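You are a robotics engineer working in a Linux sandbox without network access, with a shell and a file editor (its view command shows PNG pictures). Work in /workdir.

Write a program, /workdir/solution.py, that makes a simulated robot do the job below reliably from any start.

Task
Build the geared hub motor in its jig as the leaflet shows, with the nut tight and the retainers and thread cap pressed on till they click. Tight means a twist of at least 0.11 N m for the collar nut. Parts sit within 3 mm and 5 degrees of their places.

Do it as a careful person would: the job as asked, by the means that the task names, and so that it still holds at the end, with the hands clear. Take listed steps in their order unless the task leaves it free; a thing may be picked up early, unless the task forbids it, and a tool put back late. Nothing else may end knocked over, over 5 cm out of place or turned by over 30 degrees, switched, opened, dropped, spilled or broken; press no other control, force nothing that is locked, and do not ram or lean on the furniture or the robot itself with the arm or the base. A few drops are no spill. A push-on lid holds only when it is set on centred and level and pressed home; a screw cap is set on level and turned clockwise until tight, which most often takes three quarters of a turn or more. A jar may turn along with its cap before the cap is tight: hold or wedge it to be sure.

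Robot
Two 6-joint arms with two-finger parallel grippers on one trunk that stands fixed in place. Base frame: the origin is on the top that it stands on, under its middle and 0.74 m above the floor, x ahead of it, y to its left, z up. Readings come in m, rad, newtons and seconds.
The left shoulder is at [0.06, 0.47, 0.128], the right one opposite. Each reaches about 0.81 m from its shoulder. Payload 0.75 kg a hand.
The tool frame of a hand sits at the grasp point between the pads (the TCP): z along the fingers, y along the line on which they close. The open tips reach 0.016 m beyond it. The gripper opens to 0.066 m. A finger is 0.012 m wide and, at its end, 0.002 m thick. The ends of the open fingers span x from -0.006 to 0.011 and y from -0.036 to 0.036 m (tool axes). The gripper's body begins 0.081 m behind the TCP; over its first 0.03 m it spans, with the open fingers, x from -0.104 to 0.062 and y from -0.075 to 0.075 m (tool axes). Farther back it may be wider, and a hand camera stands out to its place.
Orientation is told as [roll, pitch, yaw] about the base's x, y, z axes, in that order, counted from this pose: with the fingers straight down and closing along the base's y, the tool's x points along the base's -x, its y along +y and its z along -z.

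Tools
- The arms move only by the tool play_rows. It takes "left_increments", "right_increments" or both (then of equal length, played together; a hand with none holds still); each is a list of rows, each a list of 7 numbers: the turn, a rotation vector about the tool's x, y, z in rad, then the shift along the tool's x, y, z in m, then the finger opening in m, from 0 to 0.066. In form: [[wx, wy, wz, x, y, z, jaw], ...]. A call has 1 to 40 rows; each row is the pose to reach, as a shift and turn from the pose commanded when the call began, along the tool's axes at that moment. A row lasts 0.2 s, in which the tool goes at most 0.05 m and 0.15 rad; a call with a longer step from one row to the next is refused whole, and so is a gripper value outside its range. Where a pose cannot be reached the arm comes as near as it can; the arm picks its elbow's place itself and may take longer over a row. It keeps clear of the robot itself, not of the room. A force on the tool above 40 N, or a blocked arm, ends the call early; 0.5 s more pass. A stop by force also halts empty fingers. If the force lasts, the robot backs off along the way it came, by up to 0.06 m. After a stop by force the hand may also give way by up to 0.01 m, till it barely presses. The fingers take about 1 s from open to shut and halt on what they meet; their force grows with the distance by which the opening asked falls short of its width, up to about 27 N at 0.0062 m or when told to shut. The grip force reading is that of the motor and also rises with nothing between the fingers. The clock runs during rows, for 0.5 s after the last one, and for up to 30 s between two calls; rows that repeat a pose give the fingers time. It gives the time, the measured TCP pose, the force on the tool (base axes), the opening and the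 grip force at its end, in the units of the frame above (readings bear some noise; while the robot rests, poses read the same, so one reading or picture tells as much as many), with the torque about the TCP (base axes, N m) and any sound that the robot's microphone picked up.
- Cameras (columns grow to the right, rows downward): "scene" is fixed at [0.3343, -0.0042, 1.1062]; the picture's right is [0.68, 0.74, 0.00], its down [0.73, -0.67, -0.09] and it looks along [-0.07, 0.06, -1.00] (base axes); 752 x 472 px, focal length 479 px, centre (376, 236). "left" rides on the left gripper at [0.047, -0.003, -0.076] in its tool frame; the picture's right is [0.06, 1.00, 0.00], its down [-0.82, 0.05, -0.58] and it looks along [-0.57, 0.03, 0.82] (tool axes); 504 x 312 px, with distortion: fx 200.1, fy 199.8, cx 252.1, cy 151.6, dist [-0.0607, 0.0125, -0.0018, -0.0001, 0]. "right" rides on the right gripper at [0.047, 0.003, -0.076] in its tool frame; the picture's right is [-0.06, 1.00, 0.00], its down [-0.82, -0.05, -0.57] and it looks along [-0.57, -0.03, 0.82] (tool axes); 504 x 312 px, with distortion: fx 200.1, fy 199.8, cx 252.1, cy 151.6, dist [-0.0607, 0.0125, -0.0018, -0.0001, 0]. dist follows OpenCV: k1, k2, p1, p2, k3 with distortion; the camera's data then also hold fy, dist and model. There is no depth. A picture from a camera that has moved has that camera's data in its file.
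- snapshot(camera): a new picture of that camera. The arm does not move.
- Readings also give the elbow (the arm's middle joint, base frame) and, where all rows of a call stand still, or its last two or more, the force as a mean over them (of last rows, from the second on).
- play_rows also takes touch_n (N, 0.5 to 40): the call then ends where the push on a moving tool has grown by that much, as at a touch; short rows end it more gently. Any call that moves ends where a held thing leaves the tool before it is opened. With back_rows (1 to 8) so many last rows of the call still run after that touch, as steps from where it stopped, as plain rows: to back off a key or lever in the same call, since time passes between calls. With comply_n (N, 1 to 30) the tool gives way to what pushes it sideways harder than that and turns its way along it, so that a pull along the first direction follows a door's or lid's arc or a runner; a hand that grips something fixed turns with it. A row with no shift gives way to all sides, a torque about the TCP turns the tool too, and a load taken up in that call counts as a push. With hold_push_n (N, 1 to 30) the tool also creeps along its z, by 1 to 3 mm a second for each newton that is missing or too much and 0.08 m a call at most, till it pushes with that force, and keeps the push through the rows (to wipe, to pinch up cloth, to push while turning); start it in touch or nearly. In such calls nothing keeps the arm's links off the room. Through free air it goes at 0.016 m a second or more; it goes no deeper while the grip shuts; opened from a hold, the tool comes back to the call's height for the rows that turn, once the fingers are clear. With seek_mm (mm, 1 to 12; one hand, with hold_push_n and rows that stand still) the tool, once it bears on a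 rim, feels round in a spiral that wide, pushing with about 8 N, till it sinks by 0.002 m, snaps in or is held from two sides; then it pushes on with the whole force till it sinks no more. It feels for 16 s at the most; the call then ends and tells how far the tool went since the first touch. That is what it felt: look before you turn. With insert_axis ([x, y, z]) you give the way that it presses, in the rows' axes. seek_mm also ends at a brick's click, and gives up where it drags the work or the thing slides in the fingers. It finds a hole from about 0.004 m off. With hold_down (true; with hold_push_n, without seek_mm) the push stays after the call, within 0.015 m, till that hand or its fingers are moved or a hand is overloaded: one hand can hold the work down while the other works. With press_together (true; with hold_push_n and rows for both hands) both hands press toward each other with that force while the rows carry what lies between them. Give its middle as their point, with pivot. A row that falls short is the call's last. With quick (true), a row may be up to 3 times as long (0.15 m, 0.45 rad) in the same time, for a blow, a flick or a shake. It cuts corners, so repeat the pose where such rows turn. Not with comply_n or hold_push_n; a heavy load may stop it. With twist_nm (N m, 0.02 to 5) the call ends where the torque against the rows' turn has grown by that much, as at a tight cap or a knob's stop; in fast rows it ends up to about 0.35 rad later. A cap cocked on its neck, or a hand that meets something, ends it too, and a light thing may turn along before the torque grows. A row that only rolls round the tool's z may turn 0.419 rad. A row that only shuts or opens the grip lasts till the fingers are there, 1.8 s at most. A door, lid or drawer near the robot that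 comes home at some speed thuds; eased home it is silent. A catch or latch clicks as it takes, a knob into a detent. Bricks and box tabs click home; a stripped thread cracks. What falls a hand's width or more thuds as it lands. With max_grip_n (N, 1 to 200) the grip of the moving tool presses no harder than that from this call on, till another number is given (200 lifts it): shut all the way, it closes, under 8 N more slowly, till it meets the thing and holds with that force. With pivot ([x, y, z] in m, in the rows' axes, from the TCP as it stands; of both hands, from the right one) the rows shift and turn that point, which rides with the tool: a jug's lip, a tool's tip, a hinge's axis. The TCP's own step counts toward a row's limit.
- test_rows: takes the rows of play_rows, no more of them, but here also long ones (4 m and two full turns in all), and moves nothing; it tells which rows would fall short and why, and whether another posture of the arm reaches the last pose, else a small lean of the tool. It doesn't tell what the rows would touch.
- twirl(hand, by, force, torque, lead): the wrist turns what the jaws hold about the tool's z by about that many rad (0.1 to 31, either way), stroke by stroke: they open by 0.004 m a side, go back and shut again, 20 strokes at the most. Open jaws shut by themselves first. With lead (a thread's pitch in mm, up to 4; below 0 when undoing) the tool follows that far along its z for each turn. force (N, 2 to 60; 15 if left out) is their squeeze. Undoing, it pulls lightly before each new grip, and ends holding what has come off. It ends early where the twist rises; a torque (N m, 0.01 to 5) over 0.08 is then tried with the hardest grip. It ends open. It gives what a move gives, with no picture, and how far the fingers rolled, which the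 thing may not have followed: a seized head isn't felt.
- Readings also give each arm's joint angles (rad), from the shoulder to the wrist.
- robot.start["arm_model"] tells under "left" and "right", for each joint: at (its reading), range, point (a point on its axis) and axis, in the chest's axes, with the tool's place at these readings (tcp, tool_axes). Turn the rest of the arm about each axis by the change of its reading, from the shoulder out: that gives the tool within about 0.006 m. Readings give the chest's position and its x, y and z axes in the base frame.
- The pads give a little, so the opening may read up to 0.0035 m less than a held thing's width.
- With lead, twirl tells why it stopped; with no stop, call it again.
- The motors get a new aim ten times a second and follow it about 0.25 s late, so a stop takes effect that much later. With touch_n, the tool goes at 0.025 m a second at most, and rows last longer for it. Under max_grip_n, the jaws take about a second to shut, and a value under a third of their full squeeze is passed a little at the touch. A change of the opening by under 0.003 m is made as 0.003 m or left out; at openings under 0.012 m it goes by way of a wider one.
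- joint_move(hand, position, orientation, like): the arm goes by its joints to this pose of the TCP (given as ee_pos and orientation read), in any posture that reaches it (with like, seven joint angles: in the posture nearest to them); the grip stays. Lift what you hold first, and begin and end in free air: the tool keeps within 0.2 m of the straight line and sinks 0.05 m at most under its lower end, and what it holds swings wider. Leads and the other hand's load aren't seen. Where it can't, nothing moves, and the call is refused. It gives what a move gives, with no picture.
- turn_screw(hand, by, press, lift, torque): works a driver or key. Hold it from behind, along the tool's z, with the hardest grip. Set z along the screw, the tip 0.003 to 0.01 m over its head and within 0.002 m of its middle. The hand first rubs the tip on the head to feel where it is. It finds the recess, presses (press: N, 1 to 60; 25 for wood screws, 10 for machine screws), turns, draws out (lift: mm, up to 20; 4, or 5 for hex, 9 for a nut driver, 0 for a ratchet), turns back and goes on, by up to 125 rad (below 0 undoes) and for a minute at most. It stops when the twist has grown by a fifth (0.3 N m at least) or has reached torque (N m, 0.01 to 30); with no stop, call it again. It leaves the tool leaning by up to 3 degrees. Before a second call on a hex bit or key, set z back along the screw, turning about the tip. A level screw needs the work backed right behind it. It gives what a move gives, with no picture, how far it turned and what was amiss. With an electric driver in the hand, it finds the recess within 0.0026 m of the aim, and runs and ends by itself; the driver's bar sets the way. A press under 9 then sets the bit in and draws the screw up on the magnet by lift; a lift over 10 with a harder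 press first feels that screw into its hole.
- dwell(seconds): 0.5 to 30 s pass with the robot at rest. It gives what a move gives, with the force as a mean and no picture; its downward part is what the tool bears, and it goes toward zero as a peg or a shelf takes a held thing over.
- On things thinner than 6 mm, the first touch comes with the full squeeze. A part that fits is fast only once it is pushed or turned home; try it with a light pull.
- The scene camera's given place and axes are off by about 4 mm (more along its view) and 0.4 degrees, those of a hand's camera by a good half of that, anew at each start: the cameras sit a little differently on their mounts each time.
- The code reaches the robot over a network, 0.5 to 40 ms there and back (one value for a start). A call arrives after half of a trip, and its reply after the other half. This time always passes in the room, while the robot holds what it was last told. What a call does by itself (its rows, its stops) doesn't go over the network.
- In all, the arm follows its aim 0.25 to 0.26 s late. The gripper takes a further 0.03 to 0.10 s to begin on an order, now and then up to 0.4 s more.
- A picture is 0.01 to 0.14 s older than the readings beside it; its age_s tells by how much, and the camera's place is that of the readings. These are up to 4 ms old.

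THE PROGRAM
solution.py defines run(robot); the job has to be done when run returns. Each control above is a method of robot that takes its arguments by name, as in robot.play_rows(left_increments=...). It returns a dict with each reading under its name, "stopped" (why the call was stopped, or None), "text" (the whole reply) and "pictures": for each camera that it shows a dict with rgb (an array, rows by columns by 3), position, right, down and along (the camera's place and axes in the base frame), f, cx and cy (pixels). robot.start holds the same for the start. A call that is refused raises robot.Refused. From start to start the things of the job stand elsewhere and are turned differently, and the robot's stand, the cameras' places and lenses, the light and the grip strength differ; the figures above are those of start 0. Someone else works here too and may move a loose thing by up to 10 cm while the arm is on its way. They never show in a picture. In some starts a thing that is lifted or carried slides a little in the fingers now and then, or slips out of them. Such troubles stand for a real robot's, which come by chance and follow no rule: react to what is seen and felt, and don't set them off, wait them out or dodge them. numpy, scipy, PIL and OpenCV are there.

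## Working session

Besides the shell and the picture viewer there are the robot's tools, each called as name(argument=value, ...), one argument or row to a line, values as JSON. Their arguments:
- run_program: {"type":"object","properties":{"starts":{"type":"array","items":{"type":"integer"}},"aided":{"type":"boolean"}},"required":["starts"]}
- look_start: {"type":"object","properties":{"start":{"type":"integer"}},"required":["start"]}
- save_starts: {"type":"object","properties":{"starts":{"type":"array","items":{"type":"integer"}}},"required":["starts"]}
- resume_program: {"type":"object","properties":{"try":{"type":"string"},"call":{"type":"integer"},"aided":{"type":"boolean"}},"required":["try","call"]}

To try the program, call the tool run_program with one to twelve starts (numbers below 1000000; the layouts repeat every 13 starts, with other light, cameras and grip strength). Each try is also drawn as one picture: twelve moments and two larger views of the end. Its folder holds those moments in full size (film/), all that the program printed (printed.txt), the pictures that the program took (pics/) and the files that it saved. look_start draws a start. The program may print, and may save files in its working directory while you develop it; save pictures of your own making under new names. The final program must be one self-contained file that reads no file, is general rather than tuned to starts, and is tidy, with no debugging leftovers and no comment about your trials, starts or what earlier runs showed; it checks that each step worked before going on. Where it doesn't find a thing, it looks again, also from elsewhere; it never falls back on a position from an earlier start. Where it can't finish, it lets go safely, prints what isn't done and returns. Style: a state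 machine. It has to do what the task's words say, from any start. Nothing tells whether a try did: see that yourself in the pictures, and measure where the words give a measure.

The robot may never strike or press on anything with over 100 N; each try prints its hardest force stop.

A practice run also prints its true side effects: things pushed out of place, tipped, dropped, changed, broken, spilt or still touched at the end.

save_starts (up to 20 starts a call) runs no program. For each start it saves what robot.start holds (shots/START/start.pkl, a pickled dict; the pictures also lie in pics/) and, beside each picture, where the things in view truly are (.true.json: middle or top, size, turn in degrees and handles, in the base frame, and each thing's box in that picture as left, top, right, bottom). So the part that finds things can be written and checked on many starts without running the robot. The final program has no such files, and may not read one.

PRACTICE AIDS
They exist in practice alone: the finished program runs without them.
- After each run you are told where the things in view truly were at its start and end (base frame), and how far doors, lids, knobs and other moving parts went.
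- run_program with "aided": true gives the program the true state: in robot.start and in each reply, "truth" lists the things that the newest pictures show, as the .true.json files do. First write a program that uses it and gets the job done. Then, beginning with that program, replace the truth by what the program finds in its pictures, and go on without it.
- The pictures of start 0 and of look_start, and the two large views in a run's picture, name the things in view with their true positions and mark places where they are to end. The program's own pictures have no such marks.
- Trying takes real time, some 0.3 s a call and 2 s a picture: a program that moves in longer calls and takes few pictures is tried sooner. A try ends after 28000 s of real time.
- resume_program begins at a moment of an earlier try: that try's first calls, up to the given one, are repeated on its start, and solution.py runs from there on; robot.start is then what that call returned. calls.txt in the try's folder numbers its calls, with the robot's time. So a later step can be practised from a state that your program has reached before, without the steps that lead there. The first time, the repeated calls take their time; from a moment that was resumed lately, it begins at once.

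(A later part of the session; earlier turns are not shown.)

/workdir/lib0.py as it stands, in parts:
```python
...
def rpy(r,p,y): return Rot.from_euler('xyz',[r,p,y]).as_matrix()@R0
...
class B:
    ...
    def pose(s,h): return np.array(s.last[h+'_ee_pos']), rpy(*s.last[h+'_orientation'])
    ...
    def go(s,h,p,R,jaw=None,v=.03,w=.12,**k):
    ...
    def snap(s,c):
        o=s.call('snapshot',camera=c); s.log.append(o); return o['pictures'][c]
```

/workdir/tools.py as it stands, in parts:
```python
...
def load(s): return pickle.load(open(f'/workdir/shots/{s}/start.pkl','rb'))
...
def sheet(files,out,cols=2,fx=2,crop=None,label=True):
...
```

View /workdir/v/a.png

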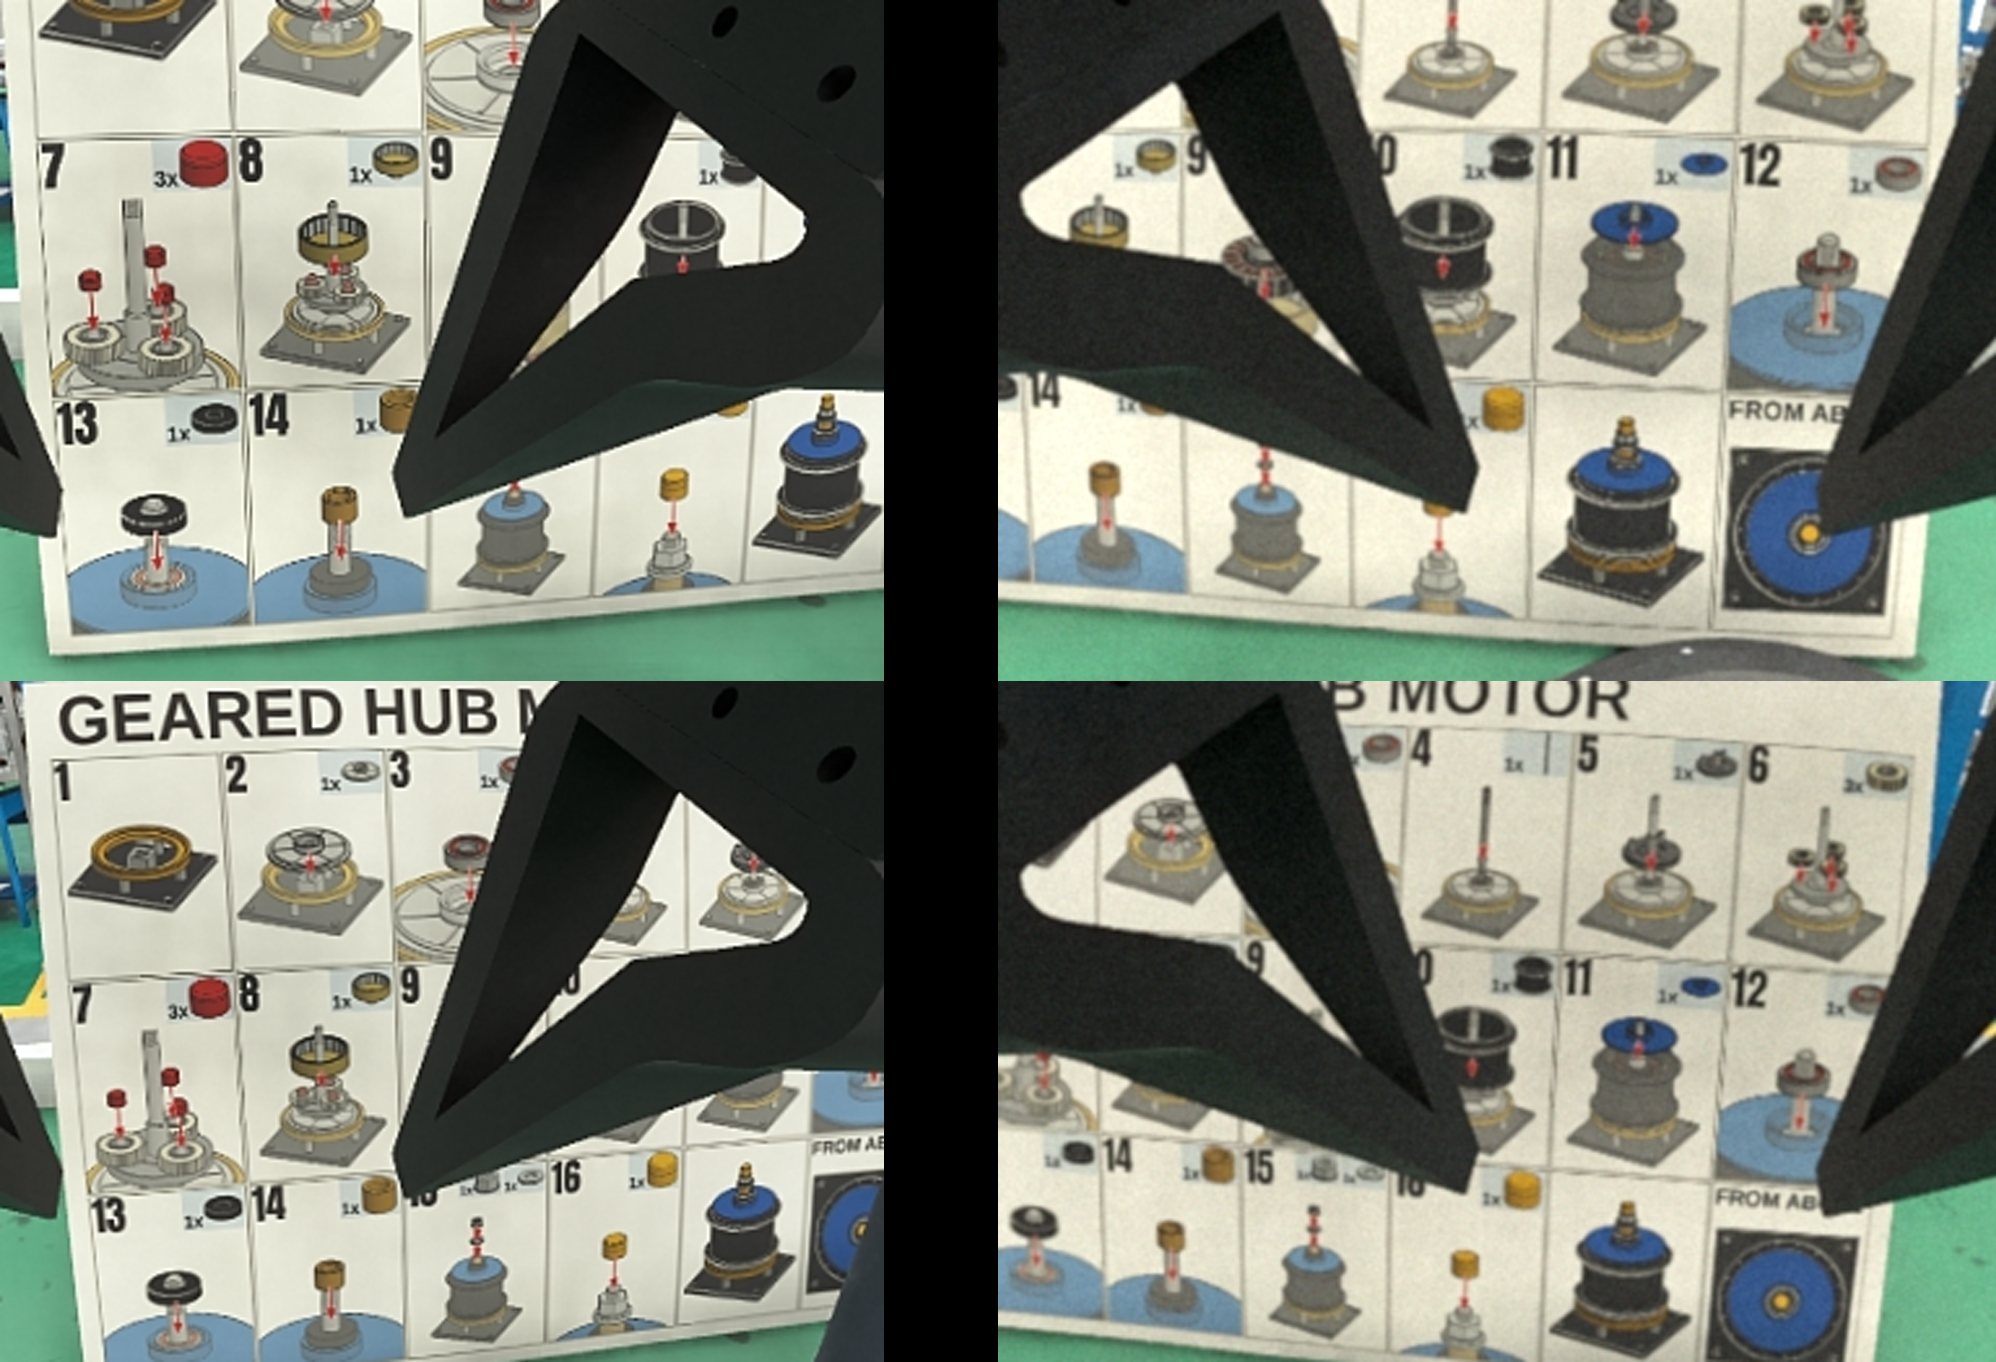

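```bash
cd /workdir
cat > kin.py <<'E'
import numpy as np
from scipy.spatial.transform import Rotation as Rot
def rv(v):
    v=np.asarray(v,float); t=np.linalg.norm(v)
    if t<1e-12: return np.eye(3)
    k=v/t; K=np.array([[0,-k[2],k[1]],[k[2],0,-k[0]],[-k[1],k[0],0]])
    return np.eye(3)+np.sin(t)*K+(1-np.cos(t))*K@K
def lg(R): return Rot.from_matrix(R).as_rotvec()
IDX=[0,1,3,4,5,6]
class Kin:
    def __init__(s,start,h):
        m=start['arm_model'][h]
        s.at=np.array(m['at'])[IDX]; s.pt=np.array(m['point'])[IDX]+np.array(start['chest position'])
        a=np.array(m['axis'])[IDX]; s.ax=a/np.linalg.norm(a,axis=1)[:,None]
        s.tcp=np.array(m['tcp'])+np.array(start['chest position'])
        U,_,V=np.linalg.svd(np.array(m['tool_axes']).T); s.R=U@V
        s.rng=np.array(m['range'])[IDX]
    def fk(s,q,full=False):
        R=np.eye(3); t=np.zeros(3); P=[];A=[]
        for i in range(6):
            P.append(R@s.pt[i]+t); A.append(R@s.ax[i])
            Q=rv(s.ax[i]*(q[i]-s.at[i]))
            t=R@(s.pt[i]-Q@s.pt[i])+t; R=R@Q
        p=R@s.tcp+t
        if not full: return p,R@s.R
        P=np.array(P);A=np.array(A)
        return p,R@s.R,np.vstack([np.cross(A,p-P).T,A.T]),P,A
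    def ik(s,p,R,q,n=60):
        q=np.array(q,float)
        for _ in range(n):
            a,Q,J,_,_=s.fk(q,True)
            e=np.r_[p-a,lg(R@Q.T)]
            if np.abs(e).max()<1e-7: break
            d=np.linalg.solve(J.T@J+1e-6*np.eye(6),J.T@e)
            q+=d*min(1,.3/np.abs(d).max())
        return q,np.abs(e).max()
E
python3 -c "
from tools import *
from kin import *
np.set_printoptions(precision=4,suppress=True)
for s in range(13):
    d=load(s); o=[]
    for c in ('left','right','scene'):
        p=d['pictures'][c]; g=cv2.cvtColor(p['rgb'],cv2.COLOR_RGB2GRAY).astype(float)
        gx=np.abs(cv2.Sobel(g,-1,1,0)); n=np.median(np.abs(g-cv2.medianBlur(g.astype(np.uint8),3)))
        o.append(f'{c} f={p[\"f\"]} sharp={np.percentile(np.abs(cv2.Laplacian(g,-1)),99.5):.0f} noise={np.percentile(np.abs(g-cv2.GaussianBlur(g,(0,0),1.5)),50):.1f}')
    R=None
    from lib0 import rpy
    cc=[]
    for h in ('left','right'):
        R=rpy(*d[h+'_orientation']); p=d['pictures'][h]
        cc.append((R.T@(p['position']-d[h+'_ee_pos']),R.T@p['along']))
    print(s,*o,*cc[0],*cc[1],d['chest position'])
d=load(0)
for h in ('left','right'):
    k=Kin(d,h); p,R,J,P,A=k.fk(np.zeros(6),True); print(h,p,'\n',R,'\n',np.c_[P,A])
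print(load(5)['arm_model']['left']['point'][:2])
"
```

```text
0 left f=200.1 sharp=58 noise=1.7 right f=200.1 sharp=151 noise=0.7 scene f=479.1 sharp=146 noise=1.3 [ 0.0474 -0.0028 -0.0748] [-0.5744  0.0346  0.8179] [ 0.0473  0.0029 -0.077 ] [-0.5729 -0.0334  0.8189] [0.0001, -0.0, 0.128]
1 left f=200.1 sharp=45 noise=1.1 right f=200.1 sharp=77 noise=0.9 scene f=648.4 sharp=144 noise=0.8 [ 0.0475 -0.0031 -0.0744] [-0.5747  0.0339  0.8177] [ 0.0477  0.0034 -0.0766] [-0.5758 -0.0351  0.8168] [-0.0001, -0.0002, 0.1279]
2 left f=200.1 sharp=49 noise=0.7 right f=200.1 sharp=60 noise=1.3 scene f=648.4 sharp=199 noise=1.6 [ 0.0475 -0.0028 -0.0746] [-0.5739  0.0356  0.8182] [ 0.0473  0.0035 -0.0768] [-0.5742 -0.0342  0.8179] [0.0, 0.0001, 0.1279]
3 left f=200.1 sharp=119 noise=1.7 right f=200.1 sharp=59 noise=1.3 scene f=486.3 sharp=142 noise=0.9 [ 0.0478 -0.003  -0.0746] [-0.5738  0.034   0.8183] [ 0.0473  0.0031 -0.0769] [-0.5755 -0.0346  0.8171] [0.0002, -0.0, 0.1279]
4 left f=200.1 sharp=105 noise=0.8 right f=200.1 sharp=83 noise=1.5 scene f=648.4 sharp=151 noise=1.0 [ 0.0477 -0.0029 -0.0745] [-0.5744  0.0335  0.8179] [ 0.0472  0.0029 -0.0767] [-0.5744 -0.0347  0.8179] [-0.0002, -0.0001, 0.128]
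5 left f=200.1 sharp=52 noise=0.7 right f=200.1 sharp=49 noise=0.8 scene f=469.1 sharp=226 noise=1.0 [ 0.0473 -0.0031 -0.0748] [-0.5734  0.034   0.8186] [ 0.0473  0.0032 -0.0769] [-0.5747 -0.0352  0.8176] [0.0, -0.0002, 0.1282]
6 left f=200.1 sharp=33 noise=0.6 right f=200.1 sharp=38 noise=1.2 scene f=505.3 sharp=279 noise=2.0 [ 0.0476 -0.0028 -0.0745] [-0.5734  0.0343  0.8185] [ 0.0475  0.0032 -0.0767] [-0.5725 -0.0333  0.8193] [0.0001, 0.0002, 0.1279]
7 left f=200.1 sharp=121 noise=1.7 right f=200.1 sharp=54 noise=1.1 scene f=424.7 sharp=212 noise=0.7 [ 0.0474 -0.0031 -0.0748] [-0.5732  0.0336  0.8188] [ 0.0472  0.0032 -0.0769] [-0.5732 -0.036   0.8186] [-0.0002, -0.0001, 0.1278]
8 left f=200.1 sharp=64 noise=1.2 right f=200.1 sharp=69 noise=1.4 scene f=476.0 sharp=176 noise=0.7 [ 0.0475 -0.003  -0.0746] [-0.5735  0.0343  0.8184] [ 0.0471  0.0032 -0.0767] [-0.5737 -0.0325  0.8185] [0.0001, 0.0001, 0.1279]
9 left f=200.1 sharp=68 noise=0.9 right f=200.1 sharp=155 noise=0.8 scene f=493.6 sharp=314 noise=1.7 [ 0.0475 -0.003  -0.0746] [-0.5744  0.037   0.8177] [ 0.0469  0.0028 -0.0768] [-0.5755 -0.0334  0.8171] [0.0, -0.0, 0.1281]
10 left f=200.1 sharp=39 noise=1.1 right f=200.1 sharp=51 noise=0.7 scene f=648.4 sharp=139 noise=1.8 [ 0.0476 -0.0029 -0.0745] [-0.5739  0.0326  0.8182] [ 0.0472  0.0031 -0.0767] [-0.5737 -0.0363  0.8183] [-0.0002, 0.0, 0.1281]
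11 left f=200.1 sharp=97 noise=1.6 right f=200.1 sharp=91 noise=0.8 scene f=572.1 sharp=145 noise=1.7 [ 0.0474 -0.0031 -0.0748] [-0.5747  0.0347  0.8177] [ 0.0472  0.0032 -0.0769] [-0.5751 -0.0337  0.8175] [0.0, -0.0001, 0.1282]
12 left f=200.1 sharp=69 noise=0.7 right f=200.1 sharp=62 noise=0.9 scene f=510.7 sharp=119 noise=0.9 [ 0.0474 -0.003  -0.0747] [-0.5744  0.0358  0.8179] [ 0.047   0.0031 -0.0768] [-0.5739 -0.0347  0.8183] [-0.0001, -0.0001, 0.128]
left [0.1196 0.47   0.9278] 
 [[ 1.      0.0008 -0.0007]
 [-0.0008  1.     -0.    ]
 [ 0.0007  0.      1.    ]] 
 [[ 0.0601  0.47    0.08    0.      0.     -1.    ]
 [ 0.0601  0.47    0.128   0.      1.      0.    ]
 [ 0.1196  0.47    0.428   0.      1.     -0.    ]
 [ 0.1196  0.47    0.6281 -0.0002  0.     -1.    ]
 [ 0.1197  0.47    0.7281  0.      1.      0.0001]
 [ 0.1197  0.47    0.8328 -0.0001 -0.     -1.    ]]
right [ 0.1195 -0.47    0.9277] 
 [[ 1.     -0.0007 -0.001 ]
 [ 0.0007  1.      0.    ]
 [ 0.001  -0.      1.    ]] 
 [[ 0.0601 -0.47    0.08    0.      0.      1.    ]
 [ 0.0601 -0.47    0.128   0.0001  1.      0.    ]
 [ 0.1196 -0.47    0.4281  0.0001  1.     -0.    ]
 [ 0.1196 -0.47    0.6281 -0.0001 -0.      1.    ]
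 [ 0.1196 -0.47    0.728   0.0001  1.     -0.    ]
 [ 0.1195 -0.47    0.8327 -0.0002  0.      1.    ]]
[[0.06, 0.47, -0.048], [0.06, 0.47, 0.0]]
```

```bash
cd /workdir; cat >> lib0.py <<'E'
CAM=np.array([.047,0,-.076])
def hand(az,tilt):
    """camera looks toward azimuth az; tilt>0 leans the fingers that way"""
    return Rot.from_euler('z',az).as_matrix()@rpy(0,-tilt,0)
def viewpose(t,dist,az,zen,off=15*D):
    R=hand(az,zen+off-35*D)
    d=np.array([np.sin(zen)*np.cos(az),np.sin(zen)*np.sin(az),-np.cos(zen)])
    return np.array(t)-dist*d-R@CAM,R
def view(b,h,t,dist,az,zen,off=15,zs=None):
    p,R=viewpose(t,dist,az*D,zen*D,off*D)
    if zs:
        p0,Q=b.pose(h); b.go(h,[p0[0],p0[1],max(zs,p0[2])],Q); b.go(h,[p[0],p[1],max(zs,p[2])],R)
    b.go(h,p,R); return b.snap(h)
E
cat lib0.py > solution.py; cat >> solution.py <<'E'
def run(robot):
    b=B(robot); h='right'
    b.go('left',[.35,.45,.25],rpy(0,0,0))
    J=[.172,.042,.03]
    view(b,h,J,.15,60,5,10,.2)
    view(b,h,J,.15,90,50,10)
    view(b,h,[.31,-.119,.009],.14,45,10,10,.15)
    view(b,h,[.31,-.119,.009],.15,45,55,10)
    view(b,h,[.295,-.278,.019],.135,30,5,10,.15)
    view(b,h,[.295,-.278,.019],.14,0,60,10)
    view(b,h,[.198,-.254,.006],.11,0,15,20,.15)
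    view(b,h,[.157,-.111,.005],.11,45,20,15,.15)
    view(b,h,[.065,-.15,.034],.15,90,5,10,.25)
    view(b,h,[.065,-.235,.19],.08,90,50,-15,.27)
    view(b,h,[.065,-.235,.19],.08,30,50,-15,.27)
    view(b,h,[.065,-.235,.19],.07,90,5,30,.27)
    view(b,h,[.013,.153,.06],.2,100,10,10,.27)
    view(b,h,[.3,.19,.02],.14,70,40,10,.2)
    view(b,h,[.065,-.235,.05],.16,-170,55,5,.3) if False else None
    b.go(h,[.3,-.1,.25],hand(90*D,50*D))
    b.go('left',[.3,.1,.25],hand(0,0)); b.snap(h)
    b.go('left',[.3,.1,.25],hand(-90*D,0)); b.snap(h)
    b.go('left',[.3,.1,.35],hand(-90*D,0)); b.snap(h)
    b.go('left',[.3,.1,.35],hand(0,0)); b.snap(h)
E
```

```text
(no output)
```

run_program(
  starts=[0],
)

```text
start 0: the program ran to its end; ended at 72 s after 60 calls; force stops 0; side effects: none; picture: runs/005_start0/film.png
truly, at the start (base frame, m): drive cover middle [0.31, -0.119, 0.009], turned 90.0 degrees; sealed bearing middle [0.157, -0.111, 0.005], turned 121.0 degrees; long axle middle [0.065, -0.235, 0.101], turned 90.0 degrees; planet carrier middle [0.295, -0.278, 0.019], turned 61.0 degrees; planet gear middle [0.158, -0.186, 0.006], turned 77.0 degrees; planet gear middle [0.198, -0.254, 0.006], turned 71.0 degrees; planet gear middle [0.101, -0.345, 0.006], turned 58.0 degrees; rotor bell middle [0.065, -0.15, 0.034], turned 90.0 degrees; small stator middle [0.3, 0.19, 0.019], turned 85.0 degrees; hub shell middle [0.013, 0.153, 0.046], turned 70.0 degrees; top cover middle [0.309, 0.307, 0.008], turned 93.0 degrees; sealed bearing middle [0.178, 0.17, 0.005], turned 122.0 degrees; dust seal middle [0.206, 0.344, 0.005], turned 107.0 degrees; brass spacer middle [0.208, 0.233, 0.007], turned 60.0 degrees; thick washer middle [0.2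, 0.425, 0.016], turned 90.0 degrees; gear retainer middle [0.272, 0.124, 0.005], turned 80.0 degrees
truly, at the end (base frame, m): drive cover middle [0.31, -0.119, 0.009], turned 90.0 degrees; sealed bearing middle [0.157, -0.111, 0.005], turned 121.0 degrees; long axle middle [0.065, -0.235, 0.101], turned 90.0 degrees; planet carrier middle [0.295, -0.278, 0.019], turned 61.0 degrees; planet gear middle [0.158, -0.186, 0.006], turned 77.0 degrees; planet gear middle [0.198, -0.254, 0.006], turned 71.0 degrees; planet gear middle [0.101, -0.345, 0.006], turned 58.0 degrees; rotor bell middle [0.065, -0.15, 0.034], turned 90.0 degrees; small stator middle [0.3, 0.19, 0.019], turned 85.0 degrees; hub shell middle [0.013, 0.153, 0.046], turned 70.0 degrees; top cover middle [0.309, 0.307, 0.008], turned 93.0 degrees; sealed bearing middle [0.178, 0.17, 0.005], turned 122.0 degrees; dust seal middle [0.206, 0.344, 0.005], turned 107.0 degrees; brass spacer middle [0.208, 0.233, 0.007], turned 60.0 degrees; thick washer middle [0.2, 0.425, 0.016], turned 90.0 degrees; gear retainer middle [0.272, 0.124, 0.005], turned 80.0 degrees
.459, 0.0, 2.208, 0.0, 1.374, -0.024] []
right go [ 0.0647 -0.2506  0.27  ] err [-0.4  0.1 -8.6] [-0.7 -0.   0. ] None [-0.5, -1.6, -2.8] [1.552, -0.457, 0.0, 1.902, 0.0, 1.693, -0.023] []
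right go [ 0.0526 -0.2421  0.27  ] err [1.  0.  2.1] [ 0.3  0.  -0. ] None [0.3, -1.9, -2.1] [1.6, -0.424, 0.0, 1.841, 0.0, 1.721, 1.075] []
right go [ 0.0526 -0.2421  0.1654] err [-0.1  0.7  5.8] [ 0.3 -0.  -0. ] None [-1.0, 0.8, 2.1] [1.604, -0.419, 0.0, 2.175, 0.0, 1.379, 1.079] []
right go [ 0.0525 -0.2414  0.27  ] err [-0.3 -0.3 -7.4] [-0.6 -0.   0.1] None [0.1, -1.5, -1.4] [1.606, -0.422, 0.0, 1.873, 0.0, 1.695, 1.08] []
right go [ 0.065  -0.1941  0.27  ] err [-0.5 -0.7  1.7] [-0.2  0.2 -0.2] None [0.0, -3.2, -2.2] [1.552, -0.265, 0.0, 1.709, 0.003, 1.703, -0.016] []
right go [ 0.065  -0.1941  0.1837] err [0.2 2.7 6.3] [ 0.5  0.1 -0.1] None [-0.4, 1.2, 1.1] [1.552, -0.262, 0.0, 1.977, 0.002, 1.419, -0.017] []
right go [ 0.0652 -0.1914  0.27  ] err [-0.5 -1.3 -7.6] [-0.9  0.   0.1] None [0.4, -1.1, -2.5] [1.552, -0.26, 0.0, 1.735, 0.002, 1.676, -0.019] []
right go [0.0146 0.1441 0.27  ] err [  23.7 -147.    -0.3] [ 6.9  0.5 -4.4] None [0.2, -5.9, -4.2] [1.623, 0.649, 0.0, 0.45, -0.017, 2.185, -0.054] []
right go [0.0146 0.1441 0.1714] err [  23.3 -143.3   95.6] [ 6.9  0.5 -4.4] None [0.4, -7.0, -3.3] [1.623, 0.675, 0.0, 0.412, -0.017, 2.197, -0.054] []
right go [0.0379 0.0008 0.267 ] err [0.  0.1 0. ] [0. 0. 0.] None [0.2, -6.1, -3.0] [1.623, 0.675, 0.0, 0.412, -0.017, 2.197, -0.054] []
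right go [0.2915 0.1666 0.2   ] err [-222.4 -147.7   58.4] [-20.4   2.1  22.1] None [-0.5, -4.0, -2.1] [1.562, 0.75, 0.0, 0.293, -0.03, 2.19, -0.068] []
right go [0.2915 0.1666 0.066 ] err [-100.   -64.6   81.3] [-8.8  1.2 10.1] None [-0.6, -1.8, 1.0] [1.349, 0.99, 0.0, 0.232, -0.014, 1.812, -0.056] []
right go [ 0.3  -0.1   0.25] err [ 2.4  4.2 -7.7] [ 0.3  0.3 -0.4] None [2.3, 3.3, 0.9] [0.74, -0.084, 0.0, 1.864, 0.831, 0.874, -1.216] []
left go [0.3  0.1  0.25] err [-1.5 -0.4 -0.6] [ 0.5 -0.3 -0.3] None [-2.0, 4.4, -2.3] [1.004, 0.302, 0.0, 1.094, -0.009, 1.751, 0.997] []
left go [0.3  0.1  0.25] err [ 0.8 -0.6 -0.2] [ 0.3 -0.4  0.7] None [-0.6, 1.1, -1.0] [0.998, 0.305, 0.0, 1.087, -0.01, 1.751, -0.564] []
left go [0.3  0.1  0.35] err [-1.8  2.5 -9.6] [-0.1 -0.4 -0. ] None [-3.4, 4.8, -3.9] [0.998, 0.49, 0.0, 0.456, -0.007, 2.19, -0.576] []
left go [0.3  0.1  0.35] err [-1.5  0.9 -9.6] [ -0.2  -0.6 -71. ] None [-1.3, 0.3, -0.7] [0.998, 0.497, 0.0, 0.44, -0.002, 2.196, -0.244] []
```

```bash
cd /workdir; python3 -c "
from tools import *
f=sorted(glob.glob('runs/005_start0/pics/*.png'))[3:]; print(len(f))
sheet(f[:8],'v/a.png',3,2.2,(102,0,402,220));sheet(f[8:],'v/b.png',3,1.3)"
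```

```text
18
```

View /workdir/v/a.png

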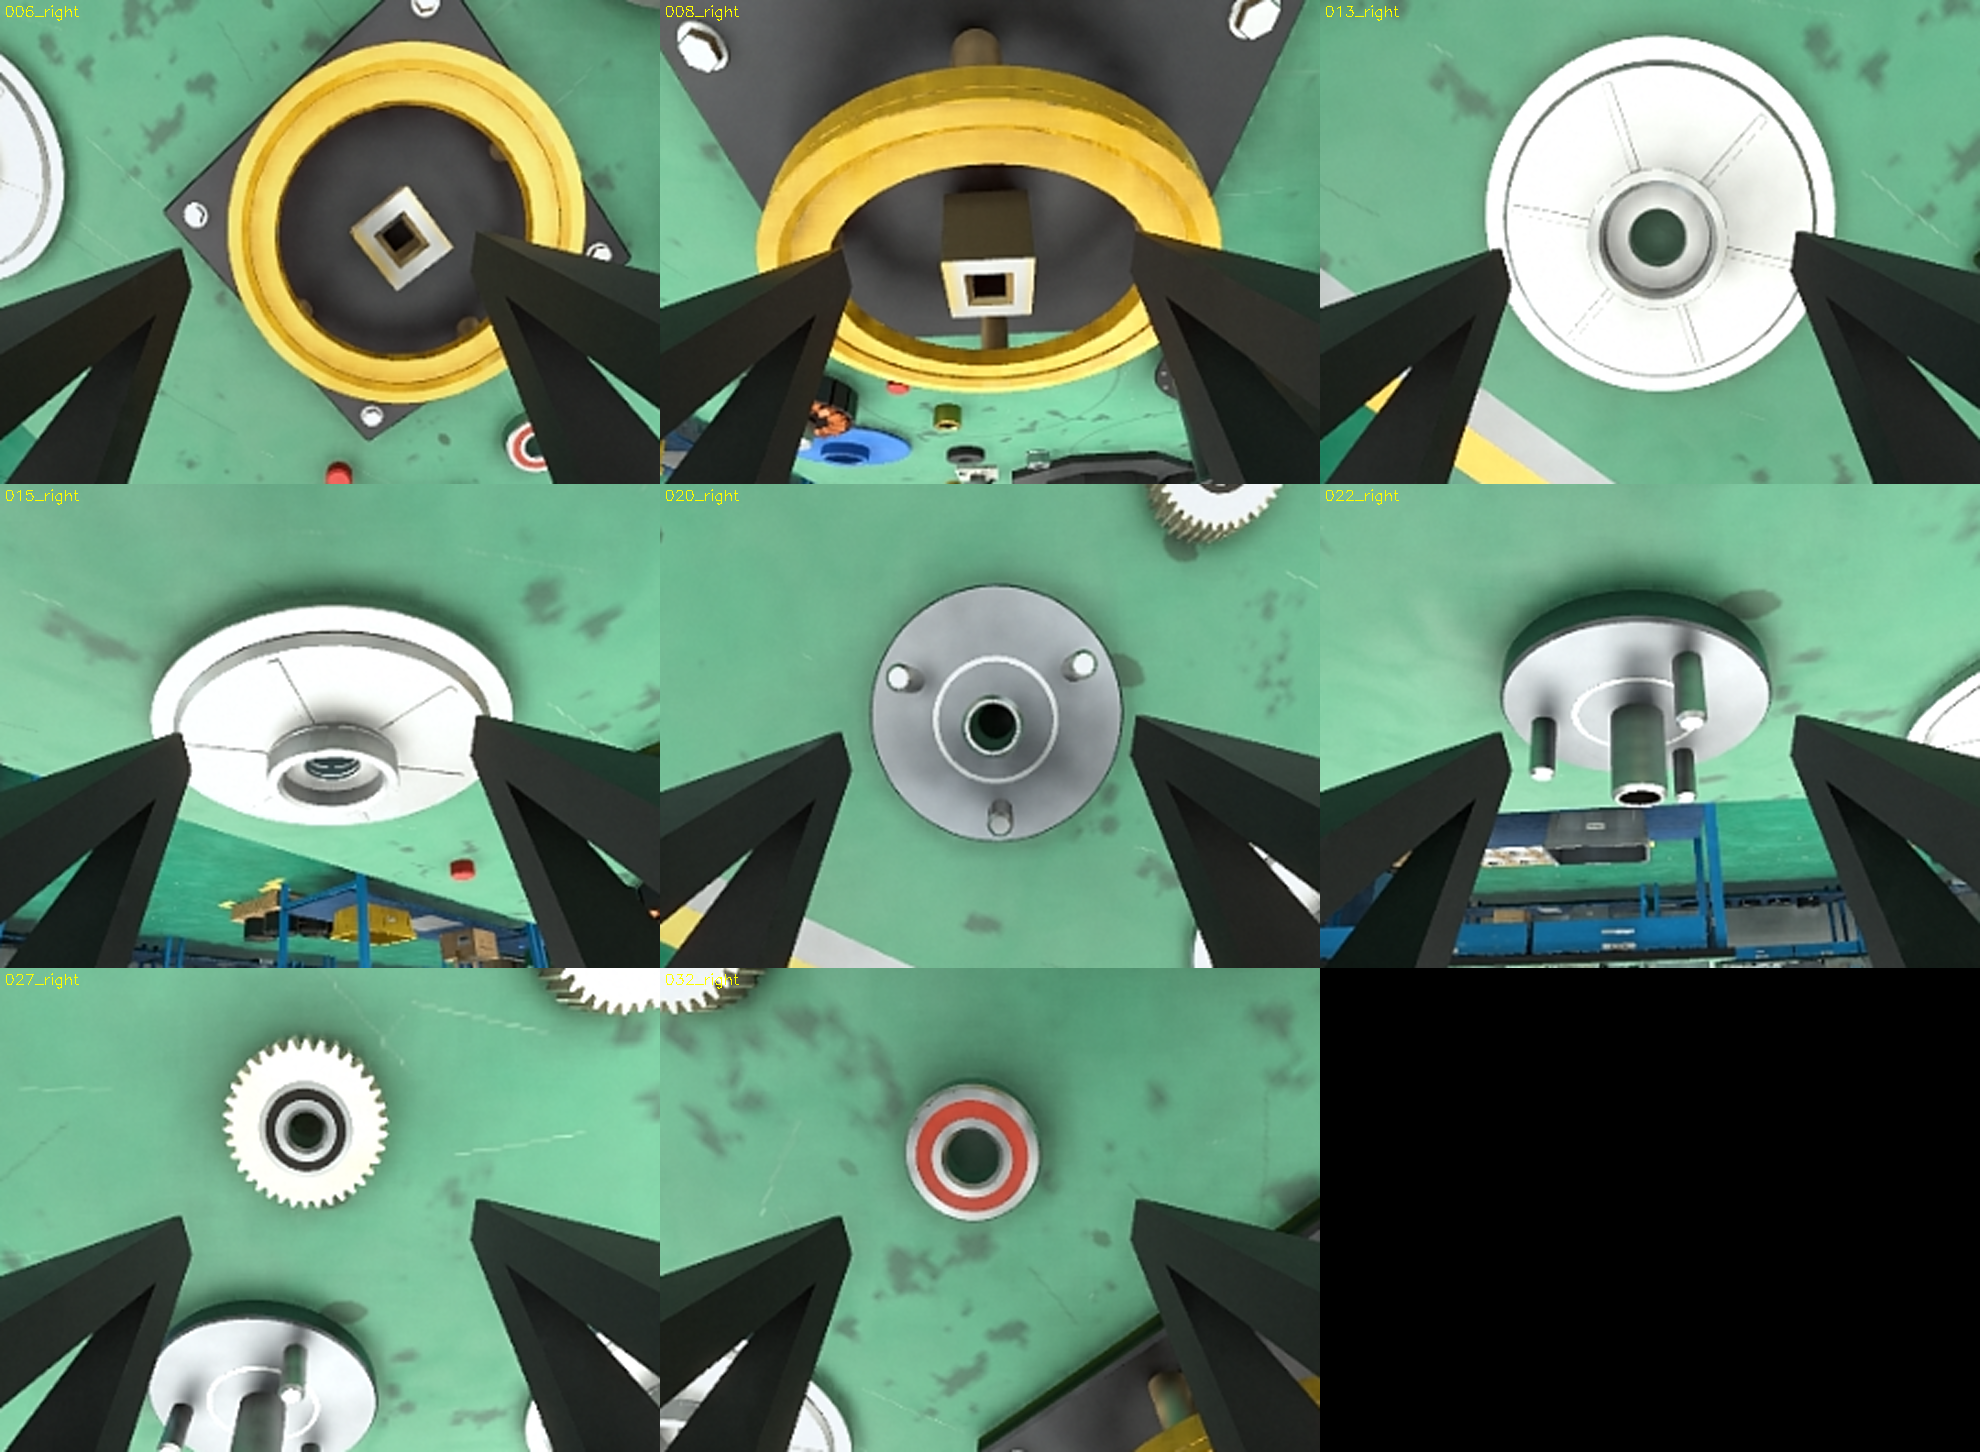

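View /workdir/v/b.png

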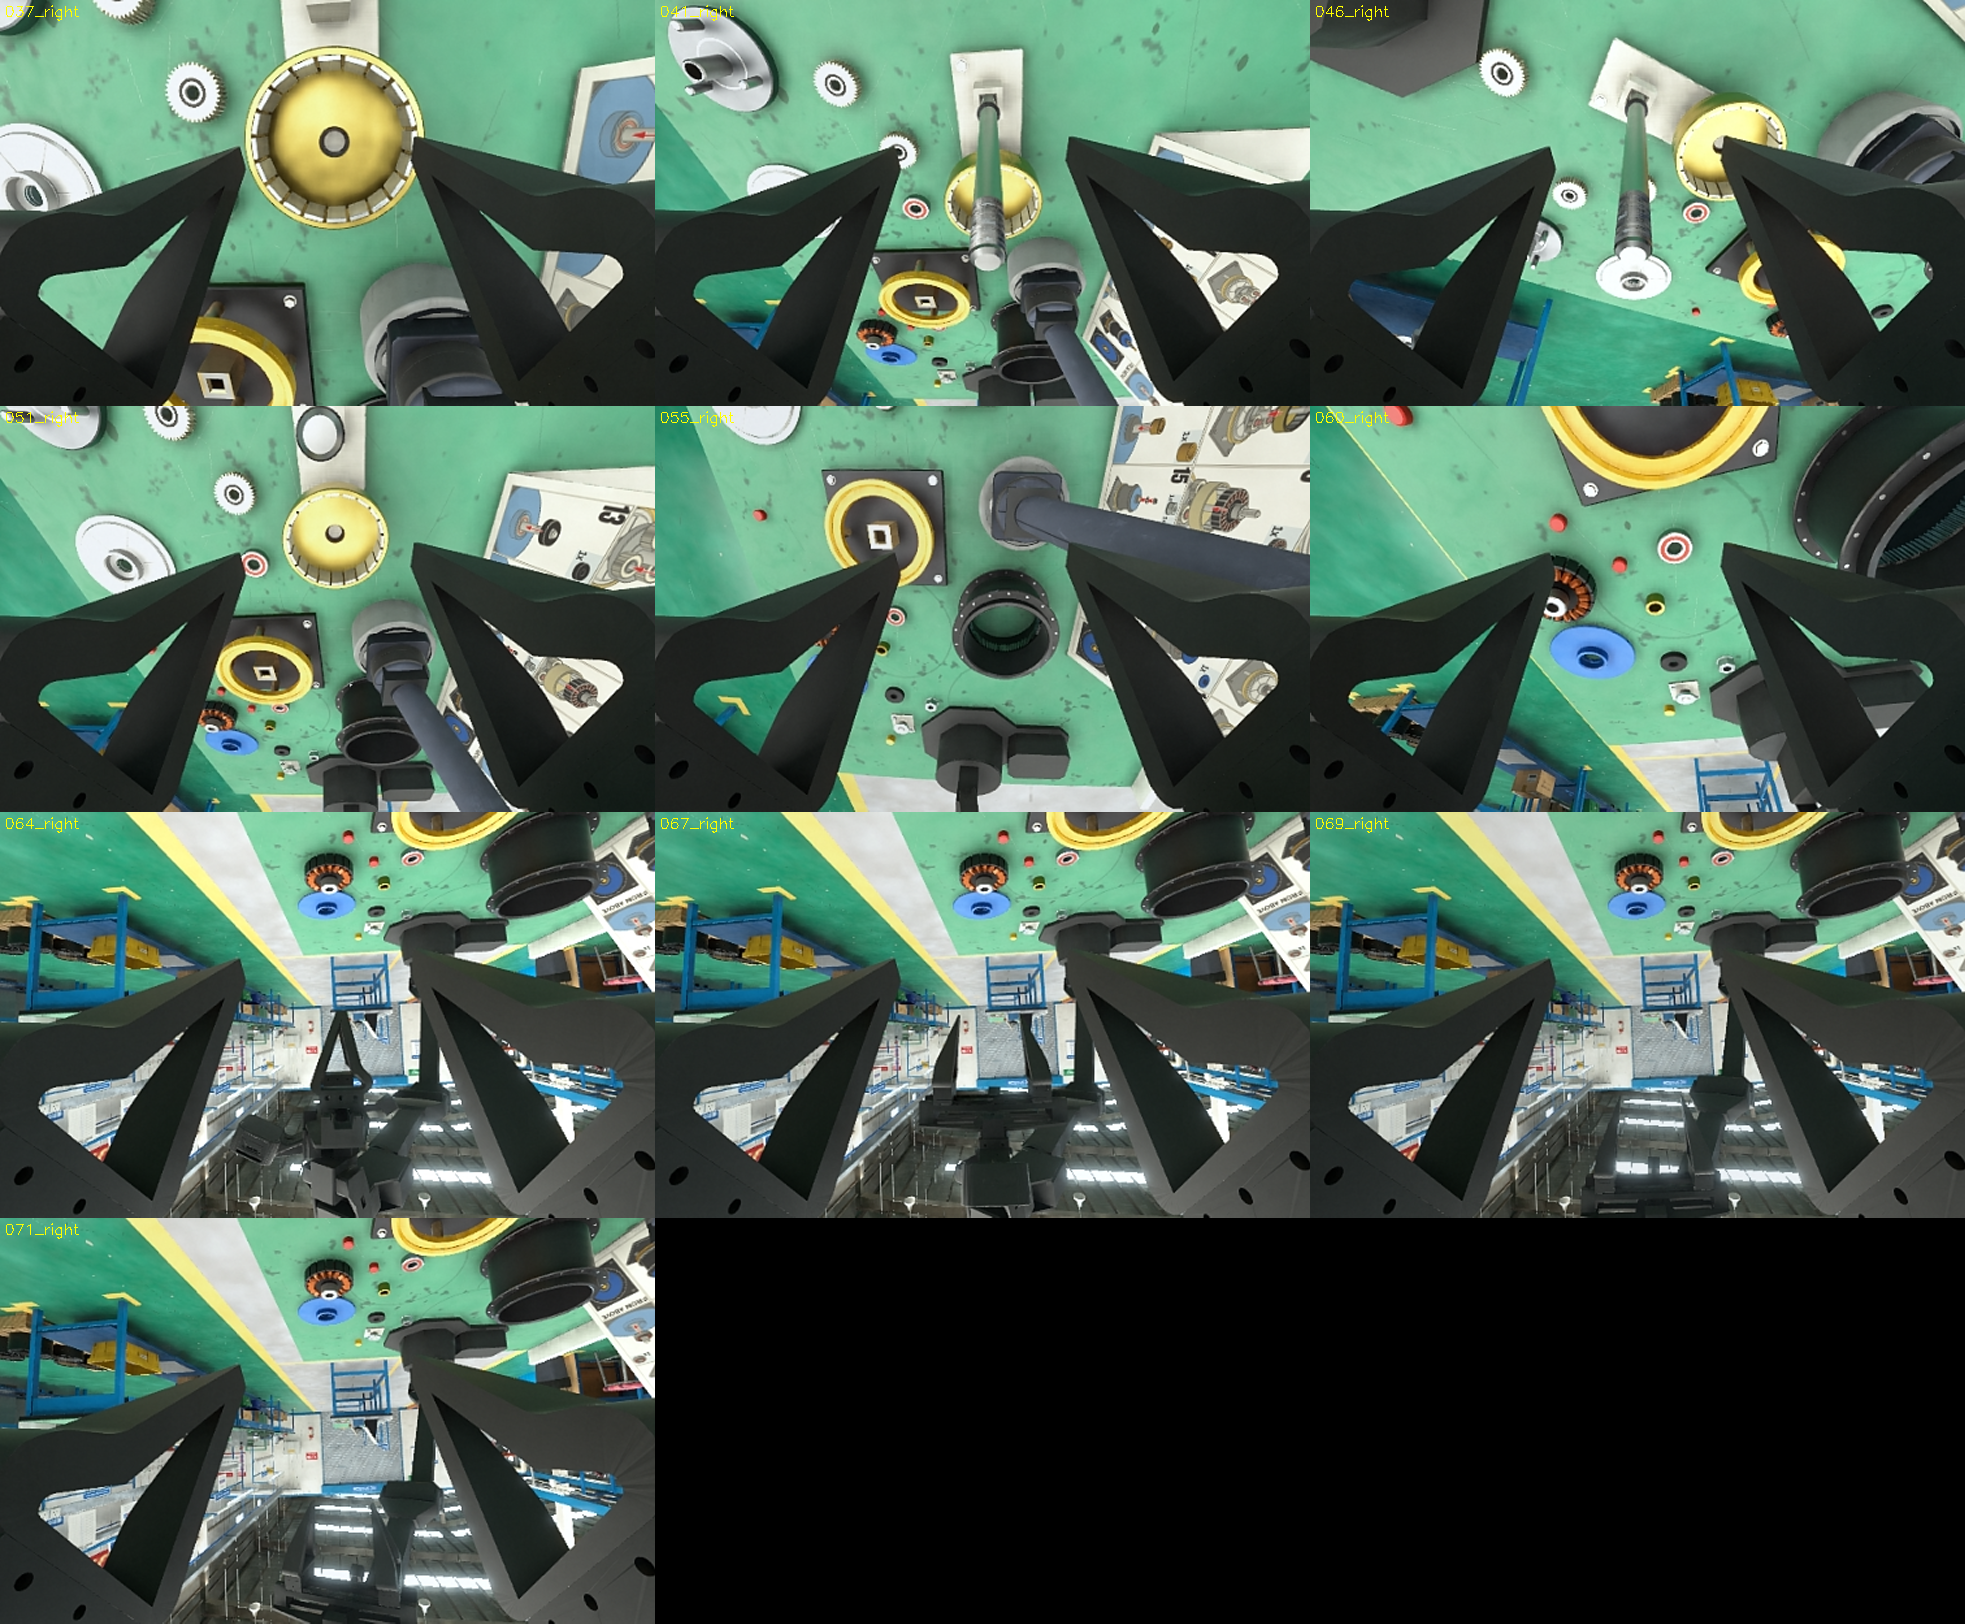

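```bash
cd /workdir; cat lib0.py kin.py > solution.py; cat >> solution.py <<'E'
def run(robot):
    b=B(robot); rng=np.random.default_rng(1); out=[]
    for h,o,sg in (('right','left',-1),('left','right',1)):
        k=Kin(robot.start,h)
        b.go(o,[.42,-sg*.42,.24],rpy(0,0,0))
        n=0; az=0
        while n<30:
            q0=np.array(b.last[h+'_joint angles'])[IDX]
            p=np.array([rng.uniform(.17,.3),sg*rng.uniform(-.08,.3),rng.uniform(.12,.2)])
            a=rng.uniform(-170,100); t=rng.choice([0,0,rng.uniform(-45,10)])
            if abs(a-az)>110: continue
            R=hand(a*D,t*D); q,e=k.ik(p,R,q0)
            if e>1e-5 or (q<k.rng[:,0]+.1).any() or (q>k.rng[:,1]-.1).any() or q[4]<.4: continue
            P,Q=b.pose(h)
            b.go(h,p,R); az=a
            pic=b.snap(h); n+=1
            out.append((h,{a:v for a,v in b.last.items() if a!='pictures'},pic))
    pickle.dump((robot.start,out),open('cal.pkl','wb'))
E
```

```text
(no output)
```

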